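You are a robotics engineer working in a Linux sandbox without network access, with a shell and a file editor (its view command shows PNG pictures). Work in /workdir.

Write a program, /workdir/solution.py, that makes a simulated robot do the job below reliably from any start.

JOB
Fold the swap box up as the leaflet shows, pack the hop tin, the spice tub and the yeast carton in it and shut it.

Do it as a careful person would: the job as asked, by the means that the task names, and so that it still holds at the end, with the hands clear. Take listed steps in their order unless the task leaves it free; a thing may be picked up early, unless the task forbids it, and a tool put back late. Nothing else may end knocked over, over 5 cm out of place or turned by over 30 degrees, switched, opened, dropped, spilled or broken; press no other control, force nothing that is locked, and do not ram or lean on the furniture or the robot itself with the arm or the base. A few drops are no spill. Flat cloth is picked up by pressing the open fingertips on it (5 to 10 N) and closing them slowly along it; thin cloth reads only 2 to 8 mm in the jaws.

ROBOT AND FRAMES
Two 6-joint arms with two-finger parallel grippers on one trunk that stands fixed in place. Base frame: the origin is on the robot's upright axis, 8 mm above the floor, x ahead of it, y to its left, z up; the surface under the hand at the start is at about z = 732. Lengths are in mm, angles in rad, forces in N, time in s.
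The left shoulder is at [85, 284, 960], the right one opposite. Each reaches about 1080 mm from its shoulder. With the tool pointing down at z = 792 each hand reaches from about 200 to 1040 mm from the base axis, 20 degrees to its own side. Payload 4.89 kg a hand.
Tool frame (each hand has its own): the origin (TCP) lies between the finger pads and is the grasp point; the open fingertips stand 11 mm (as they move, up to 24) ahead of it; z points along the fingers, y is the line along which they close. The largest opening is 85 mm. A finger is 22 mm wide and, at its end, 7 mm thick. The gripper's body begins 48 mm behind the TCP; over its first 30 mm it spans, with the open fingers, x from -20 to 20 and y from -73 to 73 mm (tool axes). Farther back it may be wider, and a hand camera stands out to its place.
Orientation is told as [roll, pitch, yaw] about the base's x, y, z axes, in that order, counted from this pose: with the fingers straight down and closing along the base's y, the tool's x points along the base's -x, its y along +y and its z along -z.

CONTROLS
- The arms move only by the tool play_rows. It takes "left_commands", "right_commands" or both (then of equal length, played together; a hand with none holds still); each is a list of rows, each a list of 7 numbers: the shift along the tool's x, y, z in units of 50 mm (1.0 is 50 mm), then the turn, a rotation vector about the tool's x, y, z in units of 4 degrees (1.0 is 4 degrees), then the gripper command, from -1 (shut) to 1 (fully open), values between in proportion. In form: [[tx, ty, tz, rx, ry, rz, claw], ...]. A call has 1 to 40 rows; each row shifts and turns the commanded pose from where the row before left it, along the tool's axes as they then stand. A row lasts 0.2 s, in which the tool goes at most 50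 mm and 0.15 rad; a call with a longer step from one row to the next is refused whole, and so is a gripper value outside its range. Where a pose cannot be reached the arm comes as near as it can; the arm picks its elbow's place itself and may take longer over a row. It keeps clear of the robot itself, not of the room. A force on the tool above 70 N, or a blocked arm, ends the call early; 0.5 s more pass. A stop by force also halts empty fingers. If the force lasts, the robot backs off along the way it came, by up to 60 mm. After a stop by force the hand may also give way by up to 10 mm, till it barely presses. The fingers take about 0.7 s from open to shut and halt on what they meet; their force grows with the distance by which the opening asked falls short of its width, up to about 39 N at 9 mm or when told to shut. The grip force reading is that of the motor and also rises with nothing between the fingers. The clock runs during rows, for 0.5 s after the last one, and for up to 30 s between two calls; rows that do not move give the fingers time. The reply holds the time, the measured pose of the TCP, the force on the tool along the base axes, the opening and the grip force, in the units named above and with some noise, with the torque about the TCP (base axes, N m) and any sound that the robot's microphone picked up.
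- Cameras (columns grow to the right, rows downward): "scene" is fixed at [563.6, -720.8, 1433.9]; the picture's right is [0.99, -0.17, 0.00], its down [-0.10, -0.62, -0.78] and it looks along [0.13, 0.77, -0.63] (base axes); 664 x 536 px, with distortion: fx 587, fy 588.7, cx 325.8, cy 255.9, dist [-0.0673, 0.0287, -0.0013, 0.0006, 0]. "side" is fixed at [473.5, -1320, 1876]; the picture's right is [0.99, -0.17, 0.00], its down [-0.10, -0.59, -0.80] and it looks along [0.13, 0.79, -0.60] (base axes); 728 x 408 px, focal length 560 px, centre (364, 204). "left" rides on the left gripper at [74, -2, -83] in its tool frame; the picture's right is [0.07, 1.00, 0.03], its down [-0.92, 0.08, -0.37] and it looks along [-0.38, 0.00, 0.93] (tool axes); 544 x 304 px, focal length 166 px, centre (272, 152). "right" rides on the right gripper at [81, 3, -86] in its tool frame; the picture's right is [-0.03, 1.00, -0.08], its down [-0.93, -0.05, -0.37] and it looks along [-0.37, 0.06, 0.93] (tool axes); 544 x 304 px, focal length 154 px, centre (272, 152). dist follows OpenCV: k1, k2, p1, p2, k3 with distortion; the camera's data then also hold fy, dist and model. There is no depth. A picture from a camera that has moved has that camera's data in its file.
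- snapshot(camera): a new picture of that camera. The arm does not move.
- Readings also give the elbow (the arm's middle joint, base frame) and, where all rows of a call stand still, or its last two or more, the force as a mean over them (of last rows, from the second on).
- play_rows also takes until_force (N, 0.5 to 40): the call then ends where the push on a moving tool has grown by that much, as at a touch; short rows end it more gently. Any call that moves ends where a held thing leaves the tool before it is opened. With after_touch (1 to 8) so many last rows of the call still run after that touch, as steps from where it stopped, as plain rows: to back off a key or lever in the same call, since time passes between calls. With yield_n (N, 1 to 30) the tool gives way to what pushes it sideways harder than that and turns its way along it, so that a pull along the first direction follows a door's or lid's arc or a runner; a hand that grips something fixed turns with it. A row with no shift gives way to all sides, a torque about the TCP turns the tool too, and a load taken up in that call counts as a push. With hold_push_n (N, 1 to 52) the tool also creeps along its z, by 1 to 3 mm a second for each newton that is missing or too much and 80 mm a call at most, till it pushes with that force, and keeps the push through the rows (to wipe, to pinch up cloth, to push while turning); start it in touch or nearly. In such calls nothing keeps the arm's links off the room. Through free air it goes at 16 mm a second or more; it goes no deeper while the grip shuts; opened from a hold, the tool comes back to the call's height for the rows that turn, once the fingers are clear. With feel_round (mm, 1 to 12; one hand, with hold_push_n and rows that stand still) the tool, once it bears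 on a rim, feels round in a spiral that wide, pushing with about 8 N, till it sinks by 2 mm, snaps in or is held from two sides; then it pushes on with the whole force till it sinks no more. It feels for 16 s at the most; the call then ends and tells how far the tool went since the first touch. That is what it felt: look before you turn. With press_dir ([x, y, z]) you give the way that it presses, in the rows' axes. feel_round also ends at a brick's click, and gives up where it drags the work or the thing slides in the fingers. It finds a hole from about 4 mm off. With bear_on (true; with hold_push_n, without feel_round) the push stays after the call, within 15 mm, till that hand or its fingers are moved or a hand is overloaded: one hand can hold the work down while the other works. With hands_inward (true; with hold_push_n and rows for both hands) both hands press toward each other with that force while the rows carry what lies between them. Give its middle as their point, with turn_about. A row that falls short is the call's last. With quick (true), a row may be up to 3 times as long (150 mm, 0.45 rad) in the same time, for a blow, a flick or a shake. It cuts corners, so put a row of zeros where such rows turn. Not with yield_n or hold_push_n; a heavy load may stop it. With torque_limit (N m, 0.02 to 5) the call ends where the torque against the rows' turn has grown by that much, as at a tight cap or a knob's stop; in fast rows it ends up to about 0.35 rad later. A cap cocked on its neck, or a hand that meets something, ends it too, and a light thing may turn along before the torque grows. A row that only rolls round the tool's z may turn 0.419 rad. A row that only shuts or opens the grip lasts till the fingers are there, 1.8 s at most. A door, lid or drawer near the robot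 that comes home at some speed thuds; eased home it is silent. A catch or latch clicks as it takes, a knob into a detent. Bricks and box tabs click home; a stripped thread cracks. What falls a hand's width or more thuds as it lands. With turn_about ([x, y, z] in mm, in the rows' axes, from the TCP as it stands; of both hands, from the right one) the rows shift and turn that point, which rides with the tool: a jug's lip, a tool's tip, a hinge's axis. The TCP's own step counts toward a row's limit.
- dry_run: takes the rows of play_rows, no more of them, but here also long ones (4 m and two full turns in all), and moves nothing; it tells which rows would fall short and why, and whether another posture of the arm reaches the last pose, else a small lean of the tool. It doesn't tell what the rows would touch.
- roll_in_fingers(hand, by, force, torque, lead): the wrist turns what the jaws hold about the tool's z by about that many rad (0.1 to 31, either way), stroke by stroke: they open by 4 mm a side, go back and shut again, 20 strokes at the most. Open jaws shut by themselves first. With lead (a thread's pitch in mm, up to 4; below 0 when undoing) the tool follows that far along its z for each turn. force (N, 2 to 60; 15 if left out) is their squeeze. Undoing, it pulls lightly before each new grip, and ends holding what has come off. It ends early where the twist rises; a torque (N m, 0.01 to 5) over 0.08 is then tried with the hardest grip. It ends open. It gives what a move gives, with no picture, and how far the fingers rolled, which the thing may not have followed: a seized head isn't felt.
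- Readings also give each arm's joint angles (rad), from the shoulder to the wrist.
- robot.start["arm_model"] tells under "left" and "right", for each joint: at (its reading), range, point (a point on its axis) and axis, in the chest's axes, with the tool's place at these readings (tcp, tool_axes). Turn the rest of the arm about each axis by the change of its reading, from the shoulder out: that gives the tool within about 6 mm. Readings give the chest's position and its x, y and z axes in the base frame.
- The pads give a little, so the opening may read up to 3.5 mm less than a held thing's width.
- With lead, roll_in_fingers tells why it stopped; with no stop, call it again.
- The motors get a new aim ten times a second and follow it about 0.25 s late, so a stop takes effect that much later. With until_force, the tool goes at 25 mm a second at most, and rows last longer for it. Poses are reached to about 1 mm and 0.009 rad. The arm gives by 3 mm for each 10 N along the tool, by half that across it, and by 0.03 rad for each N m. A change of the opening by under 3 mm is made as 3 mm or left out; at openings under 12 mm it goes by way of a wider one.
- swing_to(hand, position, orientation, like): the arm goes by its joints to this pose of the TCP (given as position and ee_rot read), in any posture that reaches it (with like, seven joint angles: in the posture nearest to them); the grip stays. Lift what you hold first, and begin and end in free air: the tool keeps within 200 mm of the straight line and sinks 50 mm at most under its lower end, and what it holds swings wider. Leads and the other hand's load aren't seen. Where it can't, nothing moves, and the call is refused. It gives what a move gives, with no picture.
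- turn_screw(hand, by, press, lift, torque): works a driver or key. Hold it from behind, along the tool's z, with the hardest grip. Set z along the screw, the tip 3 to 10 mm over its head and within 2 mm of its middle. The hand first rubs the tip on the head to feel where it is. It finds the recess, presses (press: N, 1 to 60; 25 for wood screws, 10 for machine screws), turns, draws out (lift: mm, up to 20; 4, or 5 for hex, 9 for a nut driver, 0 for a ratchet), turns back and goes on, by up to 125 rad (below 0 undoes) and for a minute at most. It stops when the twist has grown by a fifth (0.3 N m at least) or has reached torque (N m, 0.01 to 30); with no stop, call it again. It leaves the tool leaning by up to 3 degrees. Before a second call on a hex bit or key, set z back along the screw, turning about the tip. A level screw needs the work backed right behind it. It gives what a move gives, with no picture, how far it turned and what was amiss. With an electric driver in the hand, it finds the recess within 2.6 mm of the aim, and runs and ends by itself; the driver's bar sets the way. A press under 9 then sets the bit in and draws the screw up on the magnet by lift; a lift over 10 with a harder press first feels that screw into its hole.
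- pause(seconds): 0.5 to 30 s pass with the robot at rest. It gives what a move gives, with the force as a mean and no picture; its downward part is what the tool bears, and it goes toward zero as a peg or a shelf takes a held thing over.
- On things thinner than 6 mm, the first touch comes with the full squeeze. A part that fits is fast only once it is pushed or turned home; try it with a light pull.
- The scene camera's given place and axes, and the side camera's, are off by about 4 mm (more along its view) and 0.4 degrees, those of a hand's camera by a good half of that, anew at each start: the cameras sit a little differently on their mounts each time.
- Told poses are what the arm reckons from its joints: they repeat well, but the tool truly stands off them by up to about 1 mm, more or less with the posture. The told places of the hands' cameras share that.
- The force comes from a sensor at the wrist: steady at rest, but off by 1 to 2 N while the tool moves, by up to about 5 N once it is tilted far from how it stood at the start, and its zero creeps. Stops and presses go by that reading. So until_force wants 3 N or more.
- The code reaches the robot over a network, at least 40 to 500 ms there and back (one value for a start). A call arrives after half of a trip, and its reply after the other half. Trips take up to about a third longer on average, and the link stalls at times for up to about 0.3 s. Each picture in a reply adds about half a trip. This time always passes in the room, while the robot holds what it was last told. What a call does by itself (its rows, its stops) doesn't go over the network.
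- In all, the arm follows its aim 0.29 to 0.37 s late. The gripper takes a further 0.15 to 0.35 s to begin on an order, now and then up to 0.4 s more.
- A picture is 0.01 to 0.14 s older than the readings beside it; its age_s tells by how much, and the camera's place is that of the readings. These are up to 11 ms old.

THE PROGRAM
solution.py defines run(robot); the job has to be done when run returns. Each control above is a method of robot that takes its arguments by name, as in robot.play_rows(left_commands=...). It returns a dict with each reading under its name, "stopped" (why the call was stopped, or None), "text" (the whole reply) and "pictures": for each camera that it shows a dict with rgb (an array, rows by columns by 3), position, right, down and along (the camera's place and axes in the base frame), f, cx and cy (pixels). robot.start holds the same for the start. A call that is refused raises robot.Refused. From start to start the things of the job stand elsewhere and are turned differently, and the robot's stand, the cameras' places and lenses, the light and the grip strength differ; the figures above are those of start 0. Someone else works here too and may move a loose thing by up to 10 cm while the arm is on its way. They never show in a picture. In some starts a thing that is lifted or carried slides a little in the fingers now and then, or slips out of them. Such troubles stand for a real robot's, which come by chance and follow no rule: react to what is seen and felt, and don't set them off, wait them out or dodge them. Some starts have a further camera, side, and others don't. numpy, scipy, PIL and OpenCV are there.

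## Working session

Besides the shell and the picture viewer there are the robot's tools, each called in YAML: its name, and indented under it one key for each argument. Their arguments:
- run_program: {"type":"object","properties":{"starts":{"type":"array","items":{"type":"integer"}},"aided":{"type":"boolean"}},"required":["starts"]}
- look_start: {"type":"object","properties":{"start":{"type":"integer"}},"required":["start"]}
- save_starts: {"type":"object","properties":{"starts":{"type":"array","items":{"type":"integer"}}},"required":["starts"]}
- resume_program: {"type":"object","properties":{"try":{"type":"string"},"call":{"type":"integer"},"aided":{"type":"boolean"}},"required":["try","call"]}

Start 0 reads:
time_s: 0.0
left_position: [644.2, 392.6, 974.6]
left_ee_rot: [0.0, 0.0, 0.0]
left_force: [0.0, 0.0, 0.0]
left_moment: [0.0, 0.0, 0.0]
left_opening: 85.1
left_grip_force: 0.1
left_joint angles: [-0.185, 0.258, 0.0, 1.716, 1.974, 1.571, -0.185]
left_elbow: [167.8, 433.0, 1370.9]
right_position: [556.5, -65.8, 1010.7]
right_ee_rot: [0.002, 0.002, 0.0]
right_force: [0.0, 0.0, 0.0]
right_moment: [0.0, 0.0, 0.0]
right_opening: 85.1
right_grip_force: 0.1
right_joint angles: [0.396, 0.286, 0.0, 1.583, 1.868, 1.569, 0.396]
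right_elbow: [168.0, -367.0, 1368.0]
chest position: [-0.0, -0.1, 960.0]
chest axes: [[1.0, 0.0, 0.0], [0.0, 1.0, 0.0], [0.0, 0.0, 1.0]]
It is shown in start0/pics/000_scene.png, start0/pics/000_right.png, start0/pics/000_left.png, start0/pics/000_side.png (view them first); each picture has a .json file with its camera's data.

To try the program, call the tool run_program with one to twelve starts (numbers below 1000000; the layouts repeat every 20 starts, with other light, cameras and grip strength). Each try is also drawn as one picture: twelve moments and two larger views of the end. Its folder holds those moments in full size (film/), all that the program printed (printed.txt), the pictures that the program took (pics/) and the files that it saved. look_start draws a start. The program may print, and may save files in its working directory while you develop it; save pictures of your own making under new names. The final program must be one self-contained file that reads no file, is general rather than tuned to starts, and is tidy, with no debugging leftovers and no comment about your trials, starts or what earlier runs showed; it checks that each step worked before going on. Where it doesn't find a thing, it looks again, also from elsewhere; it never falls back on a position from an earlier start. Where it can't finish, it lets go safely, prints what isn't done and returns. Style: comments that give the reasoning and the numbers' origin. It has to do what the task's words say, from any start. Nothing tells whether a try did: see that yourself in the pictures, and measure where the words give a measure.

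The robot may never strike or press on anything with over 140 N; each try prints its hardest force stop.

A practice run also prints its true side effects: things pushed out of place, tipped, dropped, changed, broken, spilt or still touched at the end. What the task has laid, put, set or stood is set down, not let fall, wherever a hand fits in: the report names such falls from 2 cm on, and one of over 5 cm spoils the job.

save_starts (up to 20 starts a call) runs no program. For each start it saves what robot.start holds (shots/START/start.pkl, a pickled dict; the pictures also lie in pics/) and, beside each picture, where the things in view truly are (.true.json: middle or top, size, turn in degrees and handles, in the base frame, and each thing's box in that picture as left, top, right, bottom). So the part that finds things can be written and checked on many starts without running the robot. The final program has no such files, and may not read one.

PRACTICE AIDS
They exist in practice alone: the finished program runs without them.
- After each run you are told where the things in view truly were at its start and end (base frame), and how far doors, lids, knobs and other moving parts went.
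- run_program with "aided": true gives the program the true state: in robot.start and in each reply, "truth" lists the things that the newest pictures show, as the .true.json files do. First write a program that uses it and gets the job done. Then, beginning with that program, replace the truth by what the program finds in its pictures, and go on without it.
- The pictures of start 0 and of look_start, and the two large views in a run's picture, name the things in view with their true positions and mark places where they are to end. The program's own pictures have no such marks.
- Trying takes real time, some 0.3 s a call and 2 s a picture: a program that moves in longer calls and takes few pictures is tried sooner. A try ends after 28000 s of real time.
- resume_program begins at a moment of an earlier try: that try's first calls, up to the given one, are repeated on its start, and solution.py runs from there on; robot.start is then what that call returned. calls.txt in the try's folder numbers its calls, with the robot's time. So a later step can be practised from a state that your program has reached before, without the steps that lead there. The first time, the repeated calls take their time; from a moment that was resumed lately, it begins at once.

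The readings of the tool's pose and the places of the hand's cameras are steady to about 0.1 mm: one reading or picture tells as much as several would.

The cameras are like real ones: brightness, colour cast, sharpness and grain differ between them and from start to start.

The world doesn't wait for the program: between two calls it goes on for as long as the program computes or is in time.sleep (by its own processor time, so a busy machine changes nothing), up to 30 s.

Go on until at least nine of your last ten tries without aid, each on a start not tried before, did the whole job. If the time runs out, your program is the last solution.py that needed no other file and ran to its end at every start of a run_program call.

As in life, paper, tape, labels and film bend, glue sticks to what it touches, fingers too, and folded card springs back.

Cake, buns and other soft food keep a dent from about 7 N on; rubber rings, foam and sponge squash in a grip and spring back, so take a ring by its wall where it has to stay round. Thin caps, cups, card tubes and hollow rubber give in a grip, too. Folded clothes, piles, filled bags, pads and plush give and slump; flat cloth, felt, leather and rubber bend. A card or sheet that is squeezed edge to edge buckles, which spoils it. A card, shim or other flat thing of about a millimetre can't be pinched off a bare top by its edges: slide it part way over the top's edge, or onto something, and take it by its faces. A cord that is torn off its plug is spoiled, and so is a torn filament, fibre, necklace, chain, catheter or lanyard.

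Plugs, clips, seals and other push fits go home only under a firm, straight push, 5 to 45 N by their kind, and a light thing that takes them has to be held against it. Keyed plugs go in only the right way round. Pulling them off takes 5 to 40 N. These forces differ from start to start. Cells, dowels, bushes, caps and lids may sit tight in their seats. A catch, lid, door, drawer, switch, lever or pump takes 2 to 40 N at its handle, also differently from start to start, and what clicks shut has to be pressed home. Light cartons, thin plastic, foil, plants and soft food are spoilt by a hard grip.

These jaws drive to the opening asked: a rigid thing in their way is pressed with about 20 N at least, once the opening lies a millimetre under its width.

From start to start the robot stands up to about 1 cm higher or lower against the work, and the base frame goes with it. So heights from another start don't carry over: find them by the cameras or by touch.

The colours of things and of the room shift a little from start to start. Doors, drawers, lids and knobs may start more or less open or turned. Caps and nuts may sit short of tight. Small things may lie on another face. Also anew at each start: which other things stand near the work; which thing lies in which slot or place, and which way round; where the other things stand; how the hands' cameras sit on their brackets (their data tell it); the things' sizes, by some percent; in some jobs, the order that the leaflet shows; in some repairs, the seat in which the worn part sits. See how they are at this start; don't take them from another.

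```bash
cd /workdir && ls -laR . | head -50 && for f in start0/pics/*.json; do echo $f; cat $f; echo; done; nproc; free -g; python3 --version
```

```text
.:
total 16
drwxr-xr-x  4 agent agent 4096 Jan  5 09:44 .
drwxr-xr-x 22 root  root  4096 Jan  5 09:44 ..
drwxr-xr-x  2 agent agent 4096 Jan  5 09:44 pics
drwxr-xr-x  3 agent agent 4096 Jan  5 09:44 start0

./pics:
total 8
drwxr-xr-x 2 agent agent 4096 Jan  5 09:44 .
drwxr-xr-x 4 agent agent 4096 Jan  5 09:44 ..

./start0:
total 12
drwxr-xr-x 3 agent agent 4096 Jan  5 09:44 .
drwxr-xr-x 4 agent agent 4096 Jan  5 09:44 ..
drwxr-xr-x 2 agent agent 4096 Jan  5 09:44 pics

./start0/pics:
total 1372
drwxr-xr-x 2 agent agent   4096 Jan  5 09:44 .
drwxr-xr-x 3 agent agent   4096 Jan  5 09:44 ..
-rw-r--r-- 1 agent agent    195 Jan  1  1970 000_left.json
-rw-r--r-- 1 agent agent 256620 Jan  1  1970 000_left.png
-rw-r--r-- 1 agent agent    194 Jan  1  1970 000_right.json
-rw-r--r-- 1 agent agent 228537 Jan  1  1970 000_right.png
-rw-r--r-- 1 agent agent    272 Jan  1  1970 000_scene.json
-rw-r--r-- 1 agent agent 486205 Jan  1  1970 000_scene.png
-rw-r--r-- 1 agent agent    195 Jan  1  1970 000_side.json
-rw-r--r-- 1 agent agent 402230 Jan  1  1970 000_side.png
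start0/pics/000_left.json
{"position": [569.4, 390.3, 1057.4], "right": [-0.068, 0.9973, -0.0289], "down": [0.9244, 0.074, 0.3739], "along": [0.3751, -0.0013, -0.927], "f": 165.9, "cx": 272.0, "cy": 152.0, "age_s": 0.098}
start0/pics/000_right.json
{"position": [475.1, -62.5, 1097.6], "right": [0.0283, 0.9964, 0.0792], "down": [0.929, -0.0554, 0.366], "along": [0.3691, 0.0632, -0.9273], "f": 154.2, "cx": 272.0, "cy": 152.0, "age_s": 0.103}
start0/pics/000_scene.json
{"position": [563.6, -720.8, 1433.9], "right": [0.986, -0.167, 0.0], "down": [-0.1047, -0.6179, -0.7792], "along": [0.1302, 0.7683, -0.6267], "f": 587.0, "cx": 325.8, "cy": 255.9, "fy": 588.7, "dist": [-0.0673, 0.0287, -0.0013, 0.0006, 0], "model": "radial", "age_s": 0.1}
start0/pics/000_side.json
{"position": [473.5, -1320.0, 1876.0], "right": [0.9861, -0.166, 0.0], "down": [-0.0992, -0.5895, -0.8016], "along": [0.133, 0.7905, -0.5978], "f": 560.5, "cx": 364.0, "cy": 204.0, "age_s": 0.11}
2
               total        used        free      shared  buff/cache   available
Mem:               3           0           3           0           0           3
Swap:              0           0           0
Python 3.13.15
```

View /workdir/start0/pics/000_scene.png

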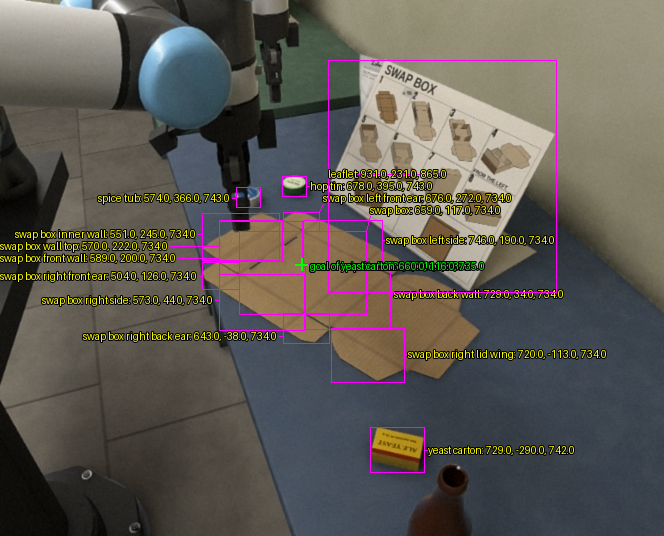

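View /workdir/start0/pics/000_right.png

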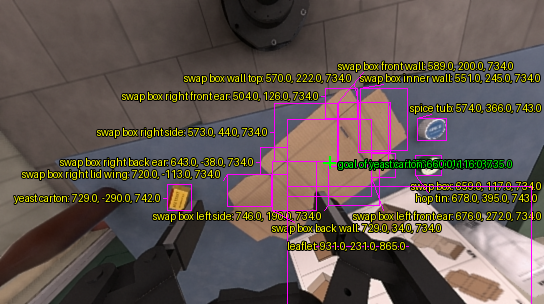

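View /workdir/start0/pics/000_left.png

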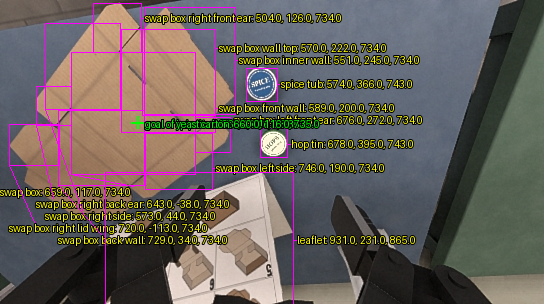

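View /workdir/start0/pics/000_side.png

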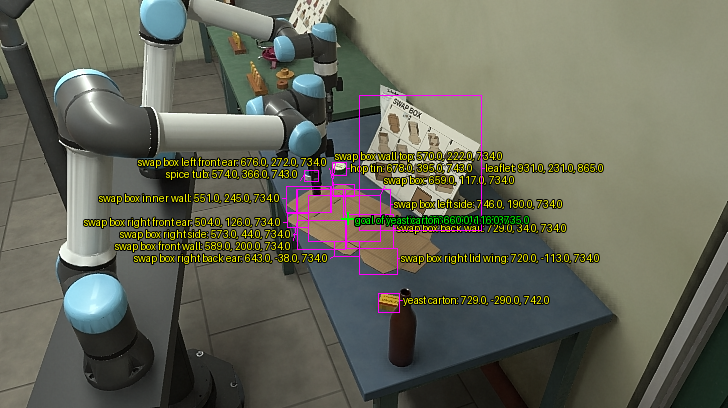

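save_starts:
  starts: [0,1,2,3,4,5,6,7,8,9,10,11,12,13,14,15,16,17,18,19]

```text
shots/0: start.pkl, pics/000_scene.true.json, pics/000_right.true.json, pics/000_left.true.json, pics/000_side.true.json
shots/1: start.pkl, pics/000_scene.true.json, pics/000_right.true.json, pics/000_left.true.json, pics/000_side.true.json
shots/2: start.pkl, pics/000_scene.true.json, pics/000_right.true.json, pics/000_left.true.json, pics/000_side.true.json
shots/3: start.pkl, pics/000_scene.true.json, pics/000_right.true.json, pics/000_left.true.json, pics/000_side.true.json
shots/4: start.pkl, pics/000_scene.true.json, pics/000_right.true.json, pics/000_left.true.json, pics/000_side.true.json
shots/5: start.pkl, pics/000_scene.true.json, pics/000_right.true.json, pics/000_left.true.json, pics/000_side.true.json
shots/6: start.pkl, pics/000_scene.true.json, pics/000_right.true.json, pics/000_left.true.json, pics/000_side.true.json
shots/7: start.pkl, pics/000_scene.true.json, pics/000_right.true.json, pics/000_left.true.json, pics/000_side.true.json
shots/8: start.pkl, pics/000_scene.true.json, pics/000_right.true.json, pics/000_left.true.json, pics/000_side.true.json
shots/9: start.pkl, pics/000_scene.true.json, pics/000_right.true.json, pics/000_left.true.json, pics/000_side.true.json
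shots/10: start.pkl, pics/000_scene.true.json, pics/000_right.true.json, pics/000_left.true.json, pics/000_side.true.json
shots/11: start.pkl, pics/000_scene.true.json, pics/000_right.true.json, pics/000_left.true.json, pics/000_side.true.json
shots/12: start.pkl, pics/000_scene.true.json, pics/000_right.true.json, pics/000_left.true.json, pics/000_side.true.json
shots/13: start.pkl, pics/000_scene.true.json, pics/000_right.true.json, pics/000_left.true.json, pics/000_side.true.json
shots/14: start.pkl, pics/000_scene.true.json, pics/000_right.true.json, pics/000_left.true.json, pics/000_side.true.json
shots/15: start.pkl, pics/000_scene.true.json, pics/000_right.true.json, pics/000_left.true.json, pics/000_side.true.json
shots/16: start.pkl, pics/000_scene.true.json, pics/000_right.true.json, pics/000_left.true.json, pics/000_side.true.json
shots/17: start.pkl, pics/000_scene.true.json, pics/000_right.true.json, pics/000_left.true.json, pics/000_side.true.json
shots/18: start.pkl, pics/000_scene.true.json, pics/000_right.true.json, pics/000_left.true.json, pics/000_side.true.json
shots/19: start.pkl, pics/000_scene.true.json, pics/000_right.true.json, pics/000_left.true.json, pics/000_side.true.json
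```

```bash
cd /workdir && ls -la shots/0 shots/0/pics && cat shots/0/pics/000_scene.true.json && python3 -c "
import pickle
s=pickle.load(open('shots/0/start.pkl','rb'))
for k,v in s.items():
    if k=='pictures':
        for c,p in v.items(): print(c,{a:(b if a!='rgb' else b.shape) for a,b in p.items()})
    else: print(k,repr(v))
"; pip list 2>/dev/null
```

```text
shots/0:
total 2900
drwxr-xr-x  3 agent agent    4096 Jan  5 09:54 .
drwxr-xr-x 22 agent agent    4096 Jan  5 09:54 ..
drwxr-xr-x  2 agent agent    4096 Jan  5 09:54 pics
-rw-r--r--  1 agent agent 2956106 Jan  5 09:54 start.pkl

shots/0/pics:
total 1344
drwxr-xr-x 2 agent agent   4096 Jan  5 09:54 .
drwxr-xr-x 3 agent agent   4096 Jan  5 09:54 ..
-rw-r--r-- 1 agent agent    195 Jan  1  1970 000_left.json
-rw-r--r-- 1 agent agent 241914 Jan  1  1970 000_left.png
-rw-r--r-- 1 agent agent   3226 Jan  1  1970 000_left.true.json
-rw-r--r-- 1 agent agent    194 Jan  1  1970 000_right.json
-rw-r--r-- 1 agent agent 207512 Jan  1  1970 000_right.png
-rw-r--r-- 1 agent agent   3273 Jan  1  1970 000_right.true.json
-rw-r--r-- 1 agent agent    272 Jan  1  1970 000_scene.json
-rw-r--r-- 1 agent agent 484035 Jan  1  1970 000_scene.png
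-rw-r--r-- 1 agent agent   3274 Jan  1  1970 000_scene.true.json
-rw-r--r-- 1 agent agent    195 Jan  1  1970 000_side.json
-rw-r--r-- 1 agent agent 393041 Jan  1  1970 000_side.png
-rw-r--r-- 1 agent agent   3274 Jan  1  1970 000_side.true.json
{"time_s": 0.0, "things": [{"name": "swap box", "centre": [659.0, 117.0, 734.0], "size": [173.0, 163.0, 3.0], "yaw": -140.0, "tilt": 0, "foot_top_z": [732.0, 735.0], "box": [239, 231, 366, 314]}, {"name": "hop tin", "centre": [678.0, 395.0, 743.0], "size": [54.0, 54.0, 21.0], "yaw": 141.0, "tilt": 0, "foot_top_z": [732.0, 753.0], "box": [282, 176, 306, 196]}, {"name": "swap box inside", "top": [660.0, 116.0, 735.0], "size": [146.0, 126.0], "yaw": -140.0}, {"name": "spice tub", "centre": [574.0, 366.0, 743.0], "size": [52.0, 52.0, 22.0], "yaw": 111.0, "tilt": 0, "foot_top_z": [732.0, 754.0], "box": [236, 187, 260, 207]}, {"name": "yeast carton", "centre": [729.0, -290.0, 742.0], "size": [64.0, 41.0, 20.0], "yaw": 155.0, "tilt": 0, "foot_top_z": [732.0, 753.0], "box": [370, 427, 424, 472]}, {"name": "swap box left front ear", "centre": [676.0, 272.0, 734.0], "handles": [[653.0, 283.0, 734.0]], "moves": "turns", "axis": [0.76, 0.65, 0.0], "pivot": [696.0, 250.0, 734.0], "now": -0.0, "shut_open": [90.0, 0.0], "box": [283, 212, 319, 231]}, {"name": "swap box right back ear", "centre": [643.0, -38.0, 734.0], "handles": [[660.0, -53.0, 734.0]], "moves": "turns", "axis": [-0.76, -0.65, 0.0], "pivot": [623.0, -16.0, 734.0], "now": 0.0, "shut_open": [90.0, 0.0], "box": [283, 313, 329, 343]}, {"name": "swap box inner wall", "centre": [551.0, 245.0, 734.0], "handles": [[539.0, 259.0, 734.0]], "moves": "turns", "axis": [0.76, 0.65, 0.0], "pivot": [568.0, 225.0, 734.0], "now": -0.0, "shut_open": [90.0, 0.0], "box": [202, 213, 279, 260]}, {"name":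 "swap box right side", "centre": [573.0, 44.0, 734.0], "moves": "turns", "axis": [-0.65, 0.76, 0.0], "pivot": [593.0, 61.0, 734.0], "now": -0.0, "shut_open": [90.0, 0.0], "box": [219, 274, 304, 330]}, {"name": "swap box wall top", "centre": [570.0, 222.0, 734.0], "moves": "turns", "axis": [0.76, 0.65, 0.0], "pivot": [572.0, 220.0, 734.0], "now": -0.0, "shut_open": [90.0, 0.0], "box": [219, 220, 282, 261]}, {"name": "swap box front wall", "centre": [589.0, 200.0, 734.0], "moves": "turns", "axis": [0.76, 0.65, 0.0], "pivot": [607.0, 179.0, 734.0], "now": -0.0, "shut_open": [90.0, 0.0], "box": [219, 221, 302, 274]}, {"name": "swap box right lid wing", "centre": [720.0, -113.0, 734.0], "handles": [[715.0, -133.0, 734.0]], "moves": "turns", "axis": [-0.65, 0.76, 0.0], "pivot": [733.0, -97.0, 734.0], "now": 0.0, "shut_open": [90.0, 0.0], "box": [331, 328, 404, 382]}, {"name": "swap box left side", "centre": [746.0, 190.0, 734.0], "moves": "turns", "axis": [0.65, -0.76, 0.0], "pivot": [725.0, 173.0, 734.0], "now": -0.0, "shut_open": [90.0, 0.0], "box": [303, 220, 382, 263]}, {"name": "swap box right front ear", "centre": [504.0, 126.0, 734.0], "handles": [[492.0, 146.0, 734.0]], "moves": "turns", "axis": [0.76, 0.65, 0.0], "pivot": [522.0, 103.0, 734.0], "now": -0.0, "shut_open": [90.0, 0.0], "box": [202, 262, 239, 289]}, {"name": "swap box back wall", "centre": [729.0, 34.0, 734.0], "moves": "turns", "axis": [-0.76, -0.65, 0.0], "pivot": [712.0, 55.0, 734.0], "now": -0.0, "shut_open": [90.0, 0.0], "box": [305, 264, 390, 329]}, {"name": "leaflet", "centre": [931.0, 231.0, 865.0], "size": [420.0, 193.0, 265.0], "yaw": -63.0, "tilt": 0, "foot_top_z": [732.0, 998.0], "box": [328, 60, 556, 292]}]}stopped None
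text 'time_s: 0.0\nleft_position: [644.2, 392.6, 974.6]\nleft_ee_rot: [0.0, 0.0, 0.0]\nleft_force: [0.0, 0.0, 0.0]\nleft_moment: [0.0, 0.0, 0.0]\nleft_opening: 85.1\nleft_grip_force: 0.1\nleft_joint angles: [-0.185, 0.258, 0.0, 1.716, 1.974, 1.571, -0.185]\nleft_elbow: [167.8, 433.0, 1370.9]\nright_position: [556.5, -65.8, 1010.7]\nright_ee_rot: [0.002, 0.002, 0.0]\nright_force: [0.0, 0.0, 0.0]\nright_moment: [0.0, 0.0, 0.0]\nright_opening: 85.1\nright_grip_force: 0.1\nright_joint angles: [0.396, 0.286, 0.0, 1.583, 1.868, 1.569, 0.396]\nright_elbow: [168.0, -367.0, 1368.0]\nchest position: [-0.0, -0.1, 960.0]\nchest axes: [[1.0, 0.0, 0.0], [0.0, 1.0, 0.0], [0.0, 0.0, 1.0]]'
time_s 0.0
left_position [644.2, 392.6, 974.6]
left_ee_rot [0.0, 0.0, 0.0]
left_force [0.0, 0.0, 0.0]
left_moment [0.0, 0.0, 0.0]
left_opening 85.1
left_grip_force 0.1
left_joint angles [-0.185, 0.258, 0.0, 1.716, 1.974, 1.571, -0.185]
left_elbow [167.8, 433.0, 1370.9]
right_position [556.5, -65.8, 1010.7]
right_ee_rot [0.002, 0.002, 0.0]
right_force [0.0, 0.0, 0.0]
right_moment [0.0, 0.0, 0.0]
right_opening 85.1
right_grip_force 0.1
right_joint angles [0.396, 0.286, 0.0, 1.583, 1.868, 1.569, 0.396]
right_elbow [168.0, -367.0, 1368.0]
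chest position [-0.0, -0.1, 960.0]
chest axes [[1.0, 0.0, 0.0], [0.0, 1.0, 0.0], [0.0, 0.0, 1.0]]
scene {'position': array([ 563.6, -720.8, 1433.9]), 'right': array([ 0.986, -0.167,  0.   ]), 'down': array([-0.1047, -0.6179, -0.7792]), 'along': array([ 0.1302,  0.7683, -0.6267]), 'f': 587.0, 'cx': 325.8, 'cy': 255.9, 'fy': 588.7, 'dist': array([-0.0673,  0.0287, -0.0013,  0.0006,  0.    ]), 'model': 'radial', 'age_s': 0.1, 'rgb': (536, 664, 3)}
right {'position': array([ 475.1,  -62.5, 1097.6]), 'right': array([0.0283, 0.9964, 0.0792]), 'down': array([ 0.929 , -0.0554,  0.366 ]), 'along': array([ 0.3691,  0.0632, -0.9273]), 'f': 154.2, 'cx': 272.0, 'cy': 152.0, 'age_s': 0.103, 'rgb': (304, 544, 3)}
left {'position': array([ 569.4,  390.3, 1057.4]), 'right': array([-0.068 ,  0.9973, -0.0289]), 'down': array([0.9244, 0.074 , 0.3739]), 'along': array([ 0.3751, -0.0013, -0.927 ]), 'f': 165.9, 'cx': 272.0, 'cy': 152.0, 'age_s': 0.098, 'rgb': (304, 544, 3)}
side {'position': array([  473.5, -1320. ,  1876. ]), 'right': array([ 0.9861, -0.166 ,  0.    ]), 'down': array([-0.0992, -0.5895, -0.8016]), 'along': array([ 0.133 ,  0.7905, -0.5978]), 'f': 560.5, 'cx': 364.0, 'cy': 204.0, 'age_s': 0.11, 'rgb': (408, 728, 3)}
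arm_model {'left': {'at': [-0.18431, 0.25901, 0.0, 1.71583, 1.97467, 1.57027, -0.18431], 'range': [[-2.96706, 2.96706], [-1.65806, 1.95477], [0.0, 0.0], [0.03491, 2.86234], [-1.15192, 4.76475], [-2.96706, 2.96706], [-3.05433, 3.05433]], 'point': [[60.0, 420.0, 0.0], [85.3, 284.3, 0.0], [85.3, 284.3, 0.0], [168.3, 433.1, 410.8], [522.6, 499.1, 256.7], [545.9, 374.3, 256.7], [644.2, 392.5, 156.6]], 'axis': [[0.0, 0.0, -1.0], [-0.1832, 0.9831, 0.0], [0.0, 0.0, 0.0], [-0.1832, 0.9831, 0.0], [0.1832, -0.9831, 0.0], [0.9831, 0.1832, -0.0003], [0.0002, 0.0005, 1.0]], 'slides': [False, False, False, False, False, False, False], 'tcp': [644.2, 392.5, 14.6], 'tool_axes': [[-1.0, 0.0, 0.0002], [0.0, 1.0, -0.0005], [-0.0002, -0.0005, -1.0]]}, 'right': {'at': [0.39706, 0.28623, 0.0, 1.58214, 1.86837, 1.56888, 0.39636], 'range': [[-2.96706, 2.96706], [-1.65806, 1.95477], [0.0, 0.0], [0.03491, 2.86234], [-1.15192, 4.76475], [-2.96706, 2.96706], [-3.05433, 3.05433]], 'point': [[60.0, -420.0, 0.0], [6.6, -292.7, 0.0], [6.6, -292.7, 0.0], [168.0, -367.1, 407.7], [513.6, -222.2, 292.7], [464.5, -105.1, 292.7], [556.6, -66.3, 192.7]], 'axis': [[0.0, 0.0, 1.0], [-0.3867, 0.9222, 0.0], [0.0, 0.0, 0.0], [-0.3867, 0.9222, 0.0], [0.3867, -0.9222, 0.0], [-0.9222, -0.3867, 0.0002], [-0.0009, 0.0017, -1.0]], 'slides': [False, False, False, False, False, False, False], 'tcp': [556.5, -66.0, 50.6], 'tool_axes': [[-1.0, -0.0006, 0.0009], [-0.0006, 1.0, 0.0017], [-0.0009, 0.0017, -1.0]]}}
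```

```bash
cd /workdir && python3 -c "
import json,glob,pickle
for s in range(20):
    th={}
    for f in glob.glob(f'shots/{s}/pics/*.true.json'):
        for t in json.load(open(f))['things']: th[t['name']]=t
    st=pickle.load(open(f'shots/{s}/start.pkl','rb'))
    print(s, 'L',st['left_position'],'R',st['right_position'], 'scene',st['pictures']['scene']['position'], st['pictures']['scene']['rgb'].shape, st['pictures']['left']['rgb'].shape, st['pictures']['left']['f'], list(st['pictures']))
    for n,t in th.items():
        if 'moves' not in t: print('   ',n,t.get('centre',t.get('top')),t['size'],t['yaw'],t.get('tilt'))
    print('    ',[n[9:] for n,t in th.items() if 'moves' in t])
"
python3 -c "
from PIL import Image
import numpy as np
for k in range(2):
    W=Image.new('RGB',(4*500,3*400))
    for i in range(10):
        im=Image.open(f'shots/{k*10+i}/pics/000_scene.png').convert('RGB'); im.thumbnail((500,400))
        W.paste(im,((i%4)*500,(i//4)*400))
    W.save(f'pics/scenes{k}.png')
"; python3 -c "import mujoco" ; python3 -c "import matplotlib"; python3 -c "import cv2,scipy,numpy;print(cv2.__version__,scipy.__version__,numpy.__version__)"; which gcc g++
```

```text
0 L [644.2, 392.6, 974.6] R [556.5, -65.8, 1010.7] scene [ 563.6 -720.8 1433.9] (536, 664, 3) (304, 544, 3) 165.9 ['scene', 'right', 'left', 'side']
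    swap box [659.0, 117.0, 734.0] [173.0, 163.0, 3.0] -140.0 0
    hop tin [678.0, 395.0, 743.0] [54.0, 54.0, 21.0] 141.0 0
    swap box inside [660.0, 116.0, 735.0] [146.0, 126.0] -140.0 None
    spice tub [574.0, 366.0, 743.0] [52.0, 52.0, 22.0] 111.0 0
    yeast carton [729.0, -290.0, 742.0] [64.0, 41.0, 20.0] 155.0 0
    leaflet [931.0, 231.0, 865.0] [420.0, 193.0, 265.0] -63.0 0
     ['left front ear', 'right back ear', 'inner wall', 'right side', 'wall top', 'front wall', 'right lid wing', 'left side', 'right front ear', 'back wall']
1 L [650.0, 400.8, 1012.7] R [681.6, -178.7, 1001.8] scene [ 227.9 -722.9 1380.8] (536, 664, 3) (304, 544, 3) 154.2 ['scene', 'right', 'left', 'side']
    swap box [629.0, 36.0, 737.0] [173.0, 163.0, 3.0] -157.0 0
    hop tin [570.0, 422.0, 747.0] [53.0, 53.0, 22.0] 108.0 0
    swap box inside [630.0, 35.0, 739.0] [146.0, 126.0] -157.0 None
    spice tub [719.0, 303.0, 747.0] [50.0, 50.0, 22.0] 117.0 0
    yeast carton [848.0, -360.0, 746.0] [70.0, 45.0, 19.0] 137.0 0
    screen cleaner [850.0, 462.0, 806.0] [44.0, 44.0, 140.0] 159.0 0
     ['lid', 'right lid wing', 'lid flap', 'back wall', 'right back ear', 'left lid wing', 'left back ear', 'right side', 'left front ear', 'inner wall']
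2 L [555.1, 378.5, 1072.0] R [532.0, -176.0, 996.6] scene [ 958.  -315.2 1552. ] (536, 664, 3) (304, 544, 3) 155.6 ['scene', 'right', 'left', 'side']
    swap box [561.0, -7.0, 738.0] [173.0, 163.0, 3.0] -27.0 0
    hop tin [474.0, 451.0, 747.0] [54.0, 54.0, 21.0] 119.0 0
    swap box inside [562.0, -5.0, 739.0] [146.0, 126.0] -27.0 None
    spice tub [681.0, -218.0, 747.0] [50.0, 50.0, 21.0] 115.0 0
    yeast carton [425.0, 267.0, 747.0] [67.0, 43.0, 20.0] -53.0 0
    marmalade jar [621.0, 601.0, 790.0] [72.0, 68.0, 108.0] 113.0 0
     ['inner wall', 'wall top', 'front wall', 'right front ear', 'left front ear', 'right side', 'left side', 'left lid wing', 'back wall', 'right back ear']
3 L [651.3, 400.6, 1019.0] R [597.9, -125.7, 996.0] scene [ 931.7 -335.2 1643.3] (536, 664, 3) (304, 544, 3) 181.5 ['scene', 'right', 'left', 'side']
    swap box [568.0, 27.0, 751.0] [173.0, 163.0, 3.0] -160.0 0
    hop tin [487.0, 363.0, 760.0] [56.0, 56.0, 21.0] 44.0 0
    swap box inside [568.0, 25.0, 753.0] [146.0, 126.0] -160.0 None
    spice tub [503.0, -379.0, 760.0] [50.0, 50.0, 21.0] 165.0 0
    yeast carton [632.0, 408.0, 760.0] [66.0, 42.0, 21.0] -14.0 0
    marmalade jar [679.0, 524.0, 804.0] [72.0, 68.0, 108.0] -156.0 0
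    disc case [917.0, 465.0, 812.0] [14.0, 140.0, 125.0] -127.0 0
     ['back wall', 'lid', 'right lid wing', 'right back ear', 'left lid wing', 'left back ear', 'lid flap', 'right side', 'left side']
4 L [435.6, 509.5, 994.9] R [560.4, 15.7, 982.8] scene [1014.7 -106.5 1691. ] (536, 664, 3) (304, 544, 3) 165.2 ['scene', 'right', 'left', 'side']
    swap box [587.0, 218.0, 740.0] [173.0, 163.0, 3.0] -158.0 0
    hop tin [579.0, -231.0, 750.0] [50.0, 50.0, 23.0] -29.0 0
    swap box inside [588.0, 216.0, 742.0] [146.0, 126.0] -158.0 None
    spice tub [414.0, 458.0, 751.0] [47.0, 47.0, 24.0] -161.0 0
    yeast carton [639.0, 656.0, 749.0] [63.0, 40.0, 21.0] 153.0 0
     ['right lid wing', 'right back ear', 'lid', 'back wall', 'lid flap', 'right side', 'inner wall', 'left lid wing', 'wall top', 'left back ear', 'front wall']
5 L [515.1, 331.1, 1054.3] R [543.5, -138.1, 1055.6] scene [ 887.9 -384.1 1593.5] (536, 664, 3) (304, 544, 3) 157.5 ['scene', 'right', 'left', 'side']
    swap box [542.0, 6.0, 736.0] [173.0, 163.0, 3.0] -25.0 0
    hop tin [634.0, 414.0, 747.0] [52.0, 52.0, 23.0] 8.0 0
    swap box inside [542.0, 8.0, 738.0] [146.0, 126.0] -25.0 None
    spice tub [701.0, -253.0, 746.0] [45.0, 45.0, 22.0] -43.0 0
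    yeast carton [537.0, 519.0, 745.0] [69.0, 44.0, 19.0] -12.0 0
     ['right front ear', 'wall top', 'front wall', 'inner wall', 'left lid wing', 'right side', 'lid flap', 'lid', 'left front ear', 'left back ear', 'left side']
6 L [642.3, 446.0, 1004.0] R [702.7, -266.9, 1000.9] scene [1052.   769.  1428.2] (536, 664, 3) (304, 544, 3) 188.7 ['scene', 'right', 'left', 'side']
    swap box [788.0, 97.0, 745.0] [173.0, 163.0, 3.0] -178.0 0
    hop tin [788.0, -437.0, 755.0] [53.0, 53.0, 23.0] -143.0 0
    swap box inside [788.0, 95.0, 747.0] [146.0, 126.0] -178.0 None
    spice tub [699.0, 404.0, 754.0] [47.0, 47.0, 21.0] -45.0 0
    yeast carton [831.0, 387.0, 754.0] [71.0, 45.0, 20.0] 122.0 0
    screen cleaner [712.0, 559.0, 814.0] [44.0, 44.0, 140.0] -47.0 0
     ['lid flap', 'right lid wing', 'lid', 'inner wall', 'left lid wing', 'right front ear', 'right back ear', 'wall top', 'back wall', 'front wall']
7 L [554.5, 79.4, 1074.6] R [668.4, -390.7, 1049.3] scene [1009.   453.7 1489.3] (536, 664, 3) (304, 544, 3) 184.0 ['scene', 'right', 'left', 'side']
    swap box [654.0, -229.0, 749.0] [173.0, 163.0, 3.0] 31.0 0
    hop tin [907.0, 169.0, 758.0] [56.0, 56.0, 21.0] 85.0 0
    swap box inside [653.0, -227.0, 750.0] [146.0, 126.0] 31.0 None
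    spice tub [516.0, -501.0, 757.0] [50.0, 50.0, 20.0] -171.0 0
    yeast carton [712.0, 118.0, 757.0] [71.0, 45.0, 19.0] -27.0 0
     ['left front ear', 'wall top', 'inner wall', 'front wall', 'lid flap', 'left side', 'right lid wing', 'lid', 'right front ear', 'right side', 'left lid wing']
8 L [682.3, 404.5, 1011.8] R [647.3, -199.5, 1046.6] scene [ 341.5 -888.  1435.2] (536, 664, 3) (304, 544, 3) 174.2 ['scene', 'right', 'left', 'side']
    swap box [550.0, 97.0, 746.0] [173.0, 163.0, 3.0] 160.0 0
    hop tin [654.0, 445.0, 756.0] [52.0, 52.0, 24.0] -150.0 0
    swap box inside [549.0, 95.0, 747.0] [146.0, 126.0] 160.0 None
    spice tub [498.0, -459.0, 755.0] [46.0, 46.0, 22.0] 137.0 0
    yeast carton [630.0, 365.0, 755.0] [63.0, 40.0, 22.0] -114.0 0
    winter ale bottle [818.0, 504.0, 860.0] [64.0, 62.0, 232.0] 159.0 0
     ['inner wall', 'left lid wing', 'wall top', 'left back ear', 'front wall', 'lid', 'left front ear', 'lid flap', 'right front ear', 'back wall']
9 L [613.9, 494.0, 998.3] R [650.8, -157.2, 1014.9] scene [ 898.   656.3 1532.8] (536, 664, 3) (304, 544, 3) 165.5 ['scene', 'right', 'left', 'side']
    swap box [573.0, 107.0, 744.0] [173.0, 163.0, 3.0] 180.0 0
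    hop tin [662.0, -287.0, 752.0] [52.0, 52.0, 21.0] 64.0 0
    swap box inside [573.0, 105.0, 745.0] [146.0, 126.0] 180.0 None
    spice tub [723.0, 284.0, 754.0] [45.0, 45.0, 23.0] 62.0 0
    yeast carton [584.0, 375.0, 753.0] [71.0, 45.0, 21.0] -66.0 0
    winter ale bottle [835.0, 510.0, 858.0] [64.0, 62.0, 232.0] 62.0 0
     ['left lid wing', 'lid flap', 'lid', 'left back ear', 'back wall', 'right lid wing', 'inner wall', 'wall top', 'right back ear', 'front wall']
10 L [652.8, 222.7, 977.1] R [531.9, -287.5, 1075.2] scene [ 269.8  348.3 1702.8] (536, 664, 3) (304, 544, 3) 152.4 ['scene', 'right', 'left', 'side']
    swap box [617.0, -134.0, 739.0] [173.0, 163.0, 3.0] 20.0 0
    hop tin [547.0, -568.0, 748.0] [49.0, 49.0, 22.0] -177.0 0
    swap box inside [616.0, -133.0, 740.0] [146.0, 126.0] 20.0 None
    spice tub [817.0, 6.0, 748.0] [49.0, 49.0, 22.0] 47.0 0
    yeast carton [624.0, 315.0, 747.0] [70.0, 44.0, 19.0] 138.0 0
    empty beer bottle [956.0, 224.0, 852.0] [64.0, 64.0, 230.0] 172.0 0
     ['right lid wing', 'lid flap', 'lid', 'right back ear', 'left front ear', 'left side', 'back wall', 'front wall', 'wall top', 'inner wall']
11 L [686.0, 363.9, 1038.0] R [675.8, -206.7, 1015.1] scene [ 243.4  789.9 1378.2] (536, 664, 3) (304, 544, 3) 164.8 ['scene', 'right', 'left', 'side']
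    swap box [492.0, -45.0, 743.0] [173.0, 163.0, 3.0] -27.0 0
    hop tin [490.0, 403.0, 752.0] [53.0, 53.0, 21.0] 154.0 0
    swap box inside [493.0, -43.0, 744.0] [146.0, 126.0] -27.0 None
    spice tub [647.0, 404.0, 752.0] [51.0, 51.0, 22.0] -117.0 0
    yeast carton [528.0, -300.0, 752.0] [64.0, 41.0, 21.0] 151.0 0
    winter ale bottle [723.0, 606.0, 857.0] [64.0, 62.0, 232.0] -133.0 0
     ['right front ear', 'right side', 'lid flap', 'right back ear', 'front wall', 'wall top', 'inner wall', 'lid', 'left lid wing', 'right lid wing']
12 L [420.3, 433.4, 1046.1] R [560.5, -14.8, 1043.6] scene [ 757.8  847.2 1551.5] (536, 664, 3) (304, 544, 3) 171.9 ['scene', 'right', 'left', 'side']
    swap box [578.0, 233.0, 750.0] [173.0, 163.0, 3.0] -175.0 0
    hop tin [808.0, -82.0, 759.0] [55.0, 55.0, 22.0] -108.0 0
    swap box inside [578.0, 232.0, 751.0] [146.0, 126.0] -175.0 None
    spice tub [370.0, 530.0, 760.0] [49.0, 49.0, 23.0] 89.0 0
    yeast carton [422.0, 438.0, 758.0] [64.0, 41.0, 20.0] 106.0 0
     ['lid', 'right lid wing', 'lid flap', 'right front ear', 'back wall', 'left lid wing', 'inner wall', 'right back ear', 'wall top', 'front wall', 'left back ear']
13 L [419.9, 505.7, 975.1] R [559.1, 38.3, 1020.6] scene [ 908.1 -296.4 1631.7] (536, 664, 3) (304, 544, 3) 188.7 ['scene', 'right', 'left', 'side']
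    swap box [591.0, 248.0, 739.0] [173.0, 163.0, 3.0] -172.0 0
    hop tin [370.0, 385.0, 748.0] [48.0, 48.0, 21.0] 153.0 0
    swap box inside [591.0, 246.0, 741.0] [146.0, 126.0] -172.0 None
    spice tub [658.0, -179.0, 749.0] [52.0, 52.0, 22.0] -128.0 0
    yeast carton [311.0, 591.0, 747.0] [65.0, 41.0, 19.0] 19.0 0
     ['right lid wing', 'lid', 'right front ear', 'inner wall', 'right back ear', 'back wall', 'wall top', 'lid flap', 'front wall', 'left lid wing', 'left back ear']
14 L [617.2, 369.6, 1073.6] R [543.2, -139.8, 1018.4] scene [ 578.2  899.5 1883.2] (536, 664, 3) (304, 544, 3) 164.4 ['scene', 'right', 'left', 'side']
    swap box [807.0, 32.0, 750.0] [173.0, 163.0, 3.0] 161.0 0
    hop tin [686.0, -365.0, 759.0] [51.0, 51.0, 22.0] -156.0 0
    swap box inside [806.0, 30.0, 751.0] [146.0, 126.0] 161.0 None
    spice tub [725.0, 265.0, 759.0] [47.0, 47.0, 21.0] 43.0 0
    yeast carton [884.0, 394.0, 759.0] [63.0, 40.0, 22.0] 170.0 0
     ['right lid wing', 'right back ear', 'lid', 'lid flap', 'back wall', 'right side', 'right front ear', 'left lid wing', 'left back ear', 'inner wall']
15 L [667.9, 250.6, 1005.4] R [644.2, -251.6, 1020.9] scene [1007.  -624.2 1572.2] (536, 664, 3) (304, 544, 3) 187.4 ['scene', 'right', 'left', 'side']
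    swap box [708.0, -20.0, 735.0] [173.0, 163.0, 3.0] 154.0 0
    hop tin [655.0, 341.0, 745.0] [53.0, 53.0, 23.0] 135.0 0
    swap box inside [708.0, -22.0, 736.0] [146.0, 126.0] 154.0 None
    spice tub [502.0, -425.0, 745.0] [51.0, 51.0, 23.0] 45.0 0
    yeast carton [801.0, 363.0, 743.0] [65.0, 42.0, 20.0] 92.0 0
     ['lid', 'left lid wing', 'right front ear', 'lid flap', 'back wall', 'inner wall', 'left back ear', 'right lid wing', 'wall top', 'front wall', 'right back ear']
16 L [542.7, 406.4, 1032.8] R [557.2, -60.7, 1039.1] scene [ 877.6  708.1 1569.2] (536, 664, 3) (304, 544, 3) 159.1 ['scene', 'right', 'left', 'side']
    swap box [537.0, 129.0, 744.0] [173.0, 163.0, 3.0] -120.0 0
    hop tin [398.0, 395.0, 753.0] [53.0, 53.0, 22.0] 167.0 0
    swap box inside [539.0, 128.0, 745.0] [146.0, 126.0] -120.0 None
    spice tub [598.0, 482.0, 753.0] [50.0, 50.0, 21.0] 92.0 0
    yeast carton [493.0, -191.0, 753.0] [67.0, 43.0, 21.0] -32.0 0
     ['right back ear', 'right lid wing', 'left front ear', 'right side', 'back wall', 'left side', 'lid', 'right front ear', 'wall top', 'front wall', 'inner wall']
17 L [477.5, 546.7, 1026.0] R [560.1, -12.9, 1051.9] scene [ 206.5 -635.8 1352.3] (536, 664, 3) (304, 544, 3) 157.9 ['scene', 'right', 'left', 'side']
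    swap box [470.0, 146.0, 743.0] [173.0, 163.0, 3.0] -164.0 0
    hop tin [484.0, -231.0, 753.0] [56.0, 56.0, 23.0] -18.0 0
    swap box inside [471.0, 145.0, 744.0] [146.0, 126.0] -164.0 None
    spice tub [440.0, 473.0, 753.0] [50.0, 50.0, 24.0] 88.0 0
    yeast carton [324.0, 394.0, 751.0] [67.0, 43.0, 19.0] -31.0 0
     ['lid', 'left lid wing', 'back wall', 'left back ear', 'lid flap', 'right lid wing', 'right back ear', 'left side', 'inner wall', 'right side', 'wall top']
18 L [563.5, 417.2, 1006.4] R [608.3, -150.3, 969.7] scene [  94.9 -608.  1356.8] (536, 664, 3) (304, 544, 3) 160.3 ['scene', 'right', 'left', 'side']
    swap box [572.0, 1.0, 739.0] [173.0, 163.0, 3.0] -28.0 0
    hop tin [764.0, 314.0, 748.0] [55.0, 55.0, 22.0] -52.0 0
    swap box inside [573.0, 2.0, 740.0] [146.0, 126.0] -28.0 None
    spice tub [608.0, 481.0, 748.0] [52.0, 52.0, 21.0] 0.0 0
    yeast carton [399.0, -281.0, 747.0] [71.0, 45.0, 20.0] -127.0 0
    leaflet [860.0, -30.0, 870.0] [420.0, 193.0, 265.0] -104.0 0
     ['right front ear', 'front wall', 'wall top', 'inner wall', 'right side', 'left front ear', 'right back ear', 'left lid wing', 'left side', 'back wall']
19 L [571.3, 188.5, 1039.1] R [700.6, -314.9, 1020.3] scene [  57.9 -731.9 1375.1] (536, 664, 3) (304, 544, 3) 163.2 ['scene', 'right', 'left', 'side']
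    swap box [654.0, -30.0, 751.0] [173.0, 163.0, 3.0] 177.0 0
    hop tin [478.0, 47.0, 762.0] [56.0, 56.0, 24.0] 48.0 0
    swap box inside [654.0, -32.0, 753.0] [146.0, 126.0] 177.0 None
    spice tub [676.0, 255.0, 761.0] [48.0, 48.0, 23.0] 149.0 0
    yeast carton [559.0, -450.0, 760.0] [68.0, 44.0, 21.0] -34.0 0
     ['lid flap', 'left lid wing', 'lid', 'inner wall', 'right front ear', 'wall top', 'front wall', 'right lid wing', 'left back ear', 'back wall', 'right side']
4.12.0 1.16.1 2.3.5Traceback (most recent call last):
  File "<string>", line 1, in <module>
    import matplotlib
ModuleNotFoundError: No module named 'matplotlib'
which: no gcc in (/usr/local/sbin:/usr/local/bin:/usr/sbin:/usr/bin:/sbin:/bin)
which: no g++ in (/usr/local/sbin:/usr/local/bin:/usr/sbin:/usr/bin:/sbin:/bin)
```

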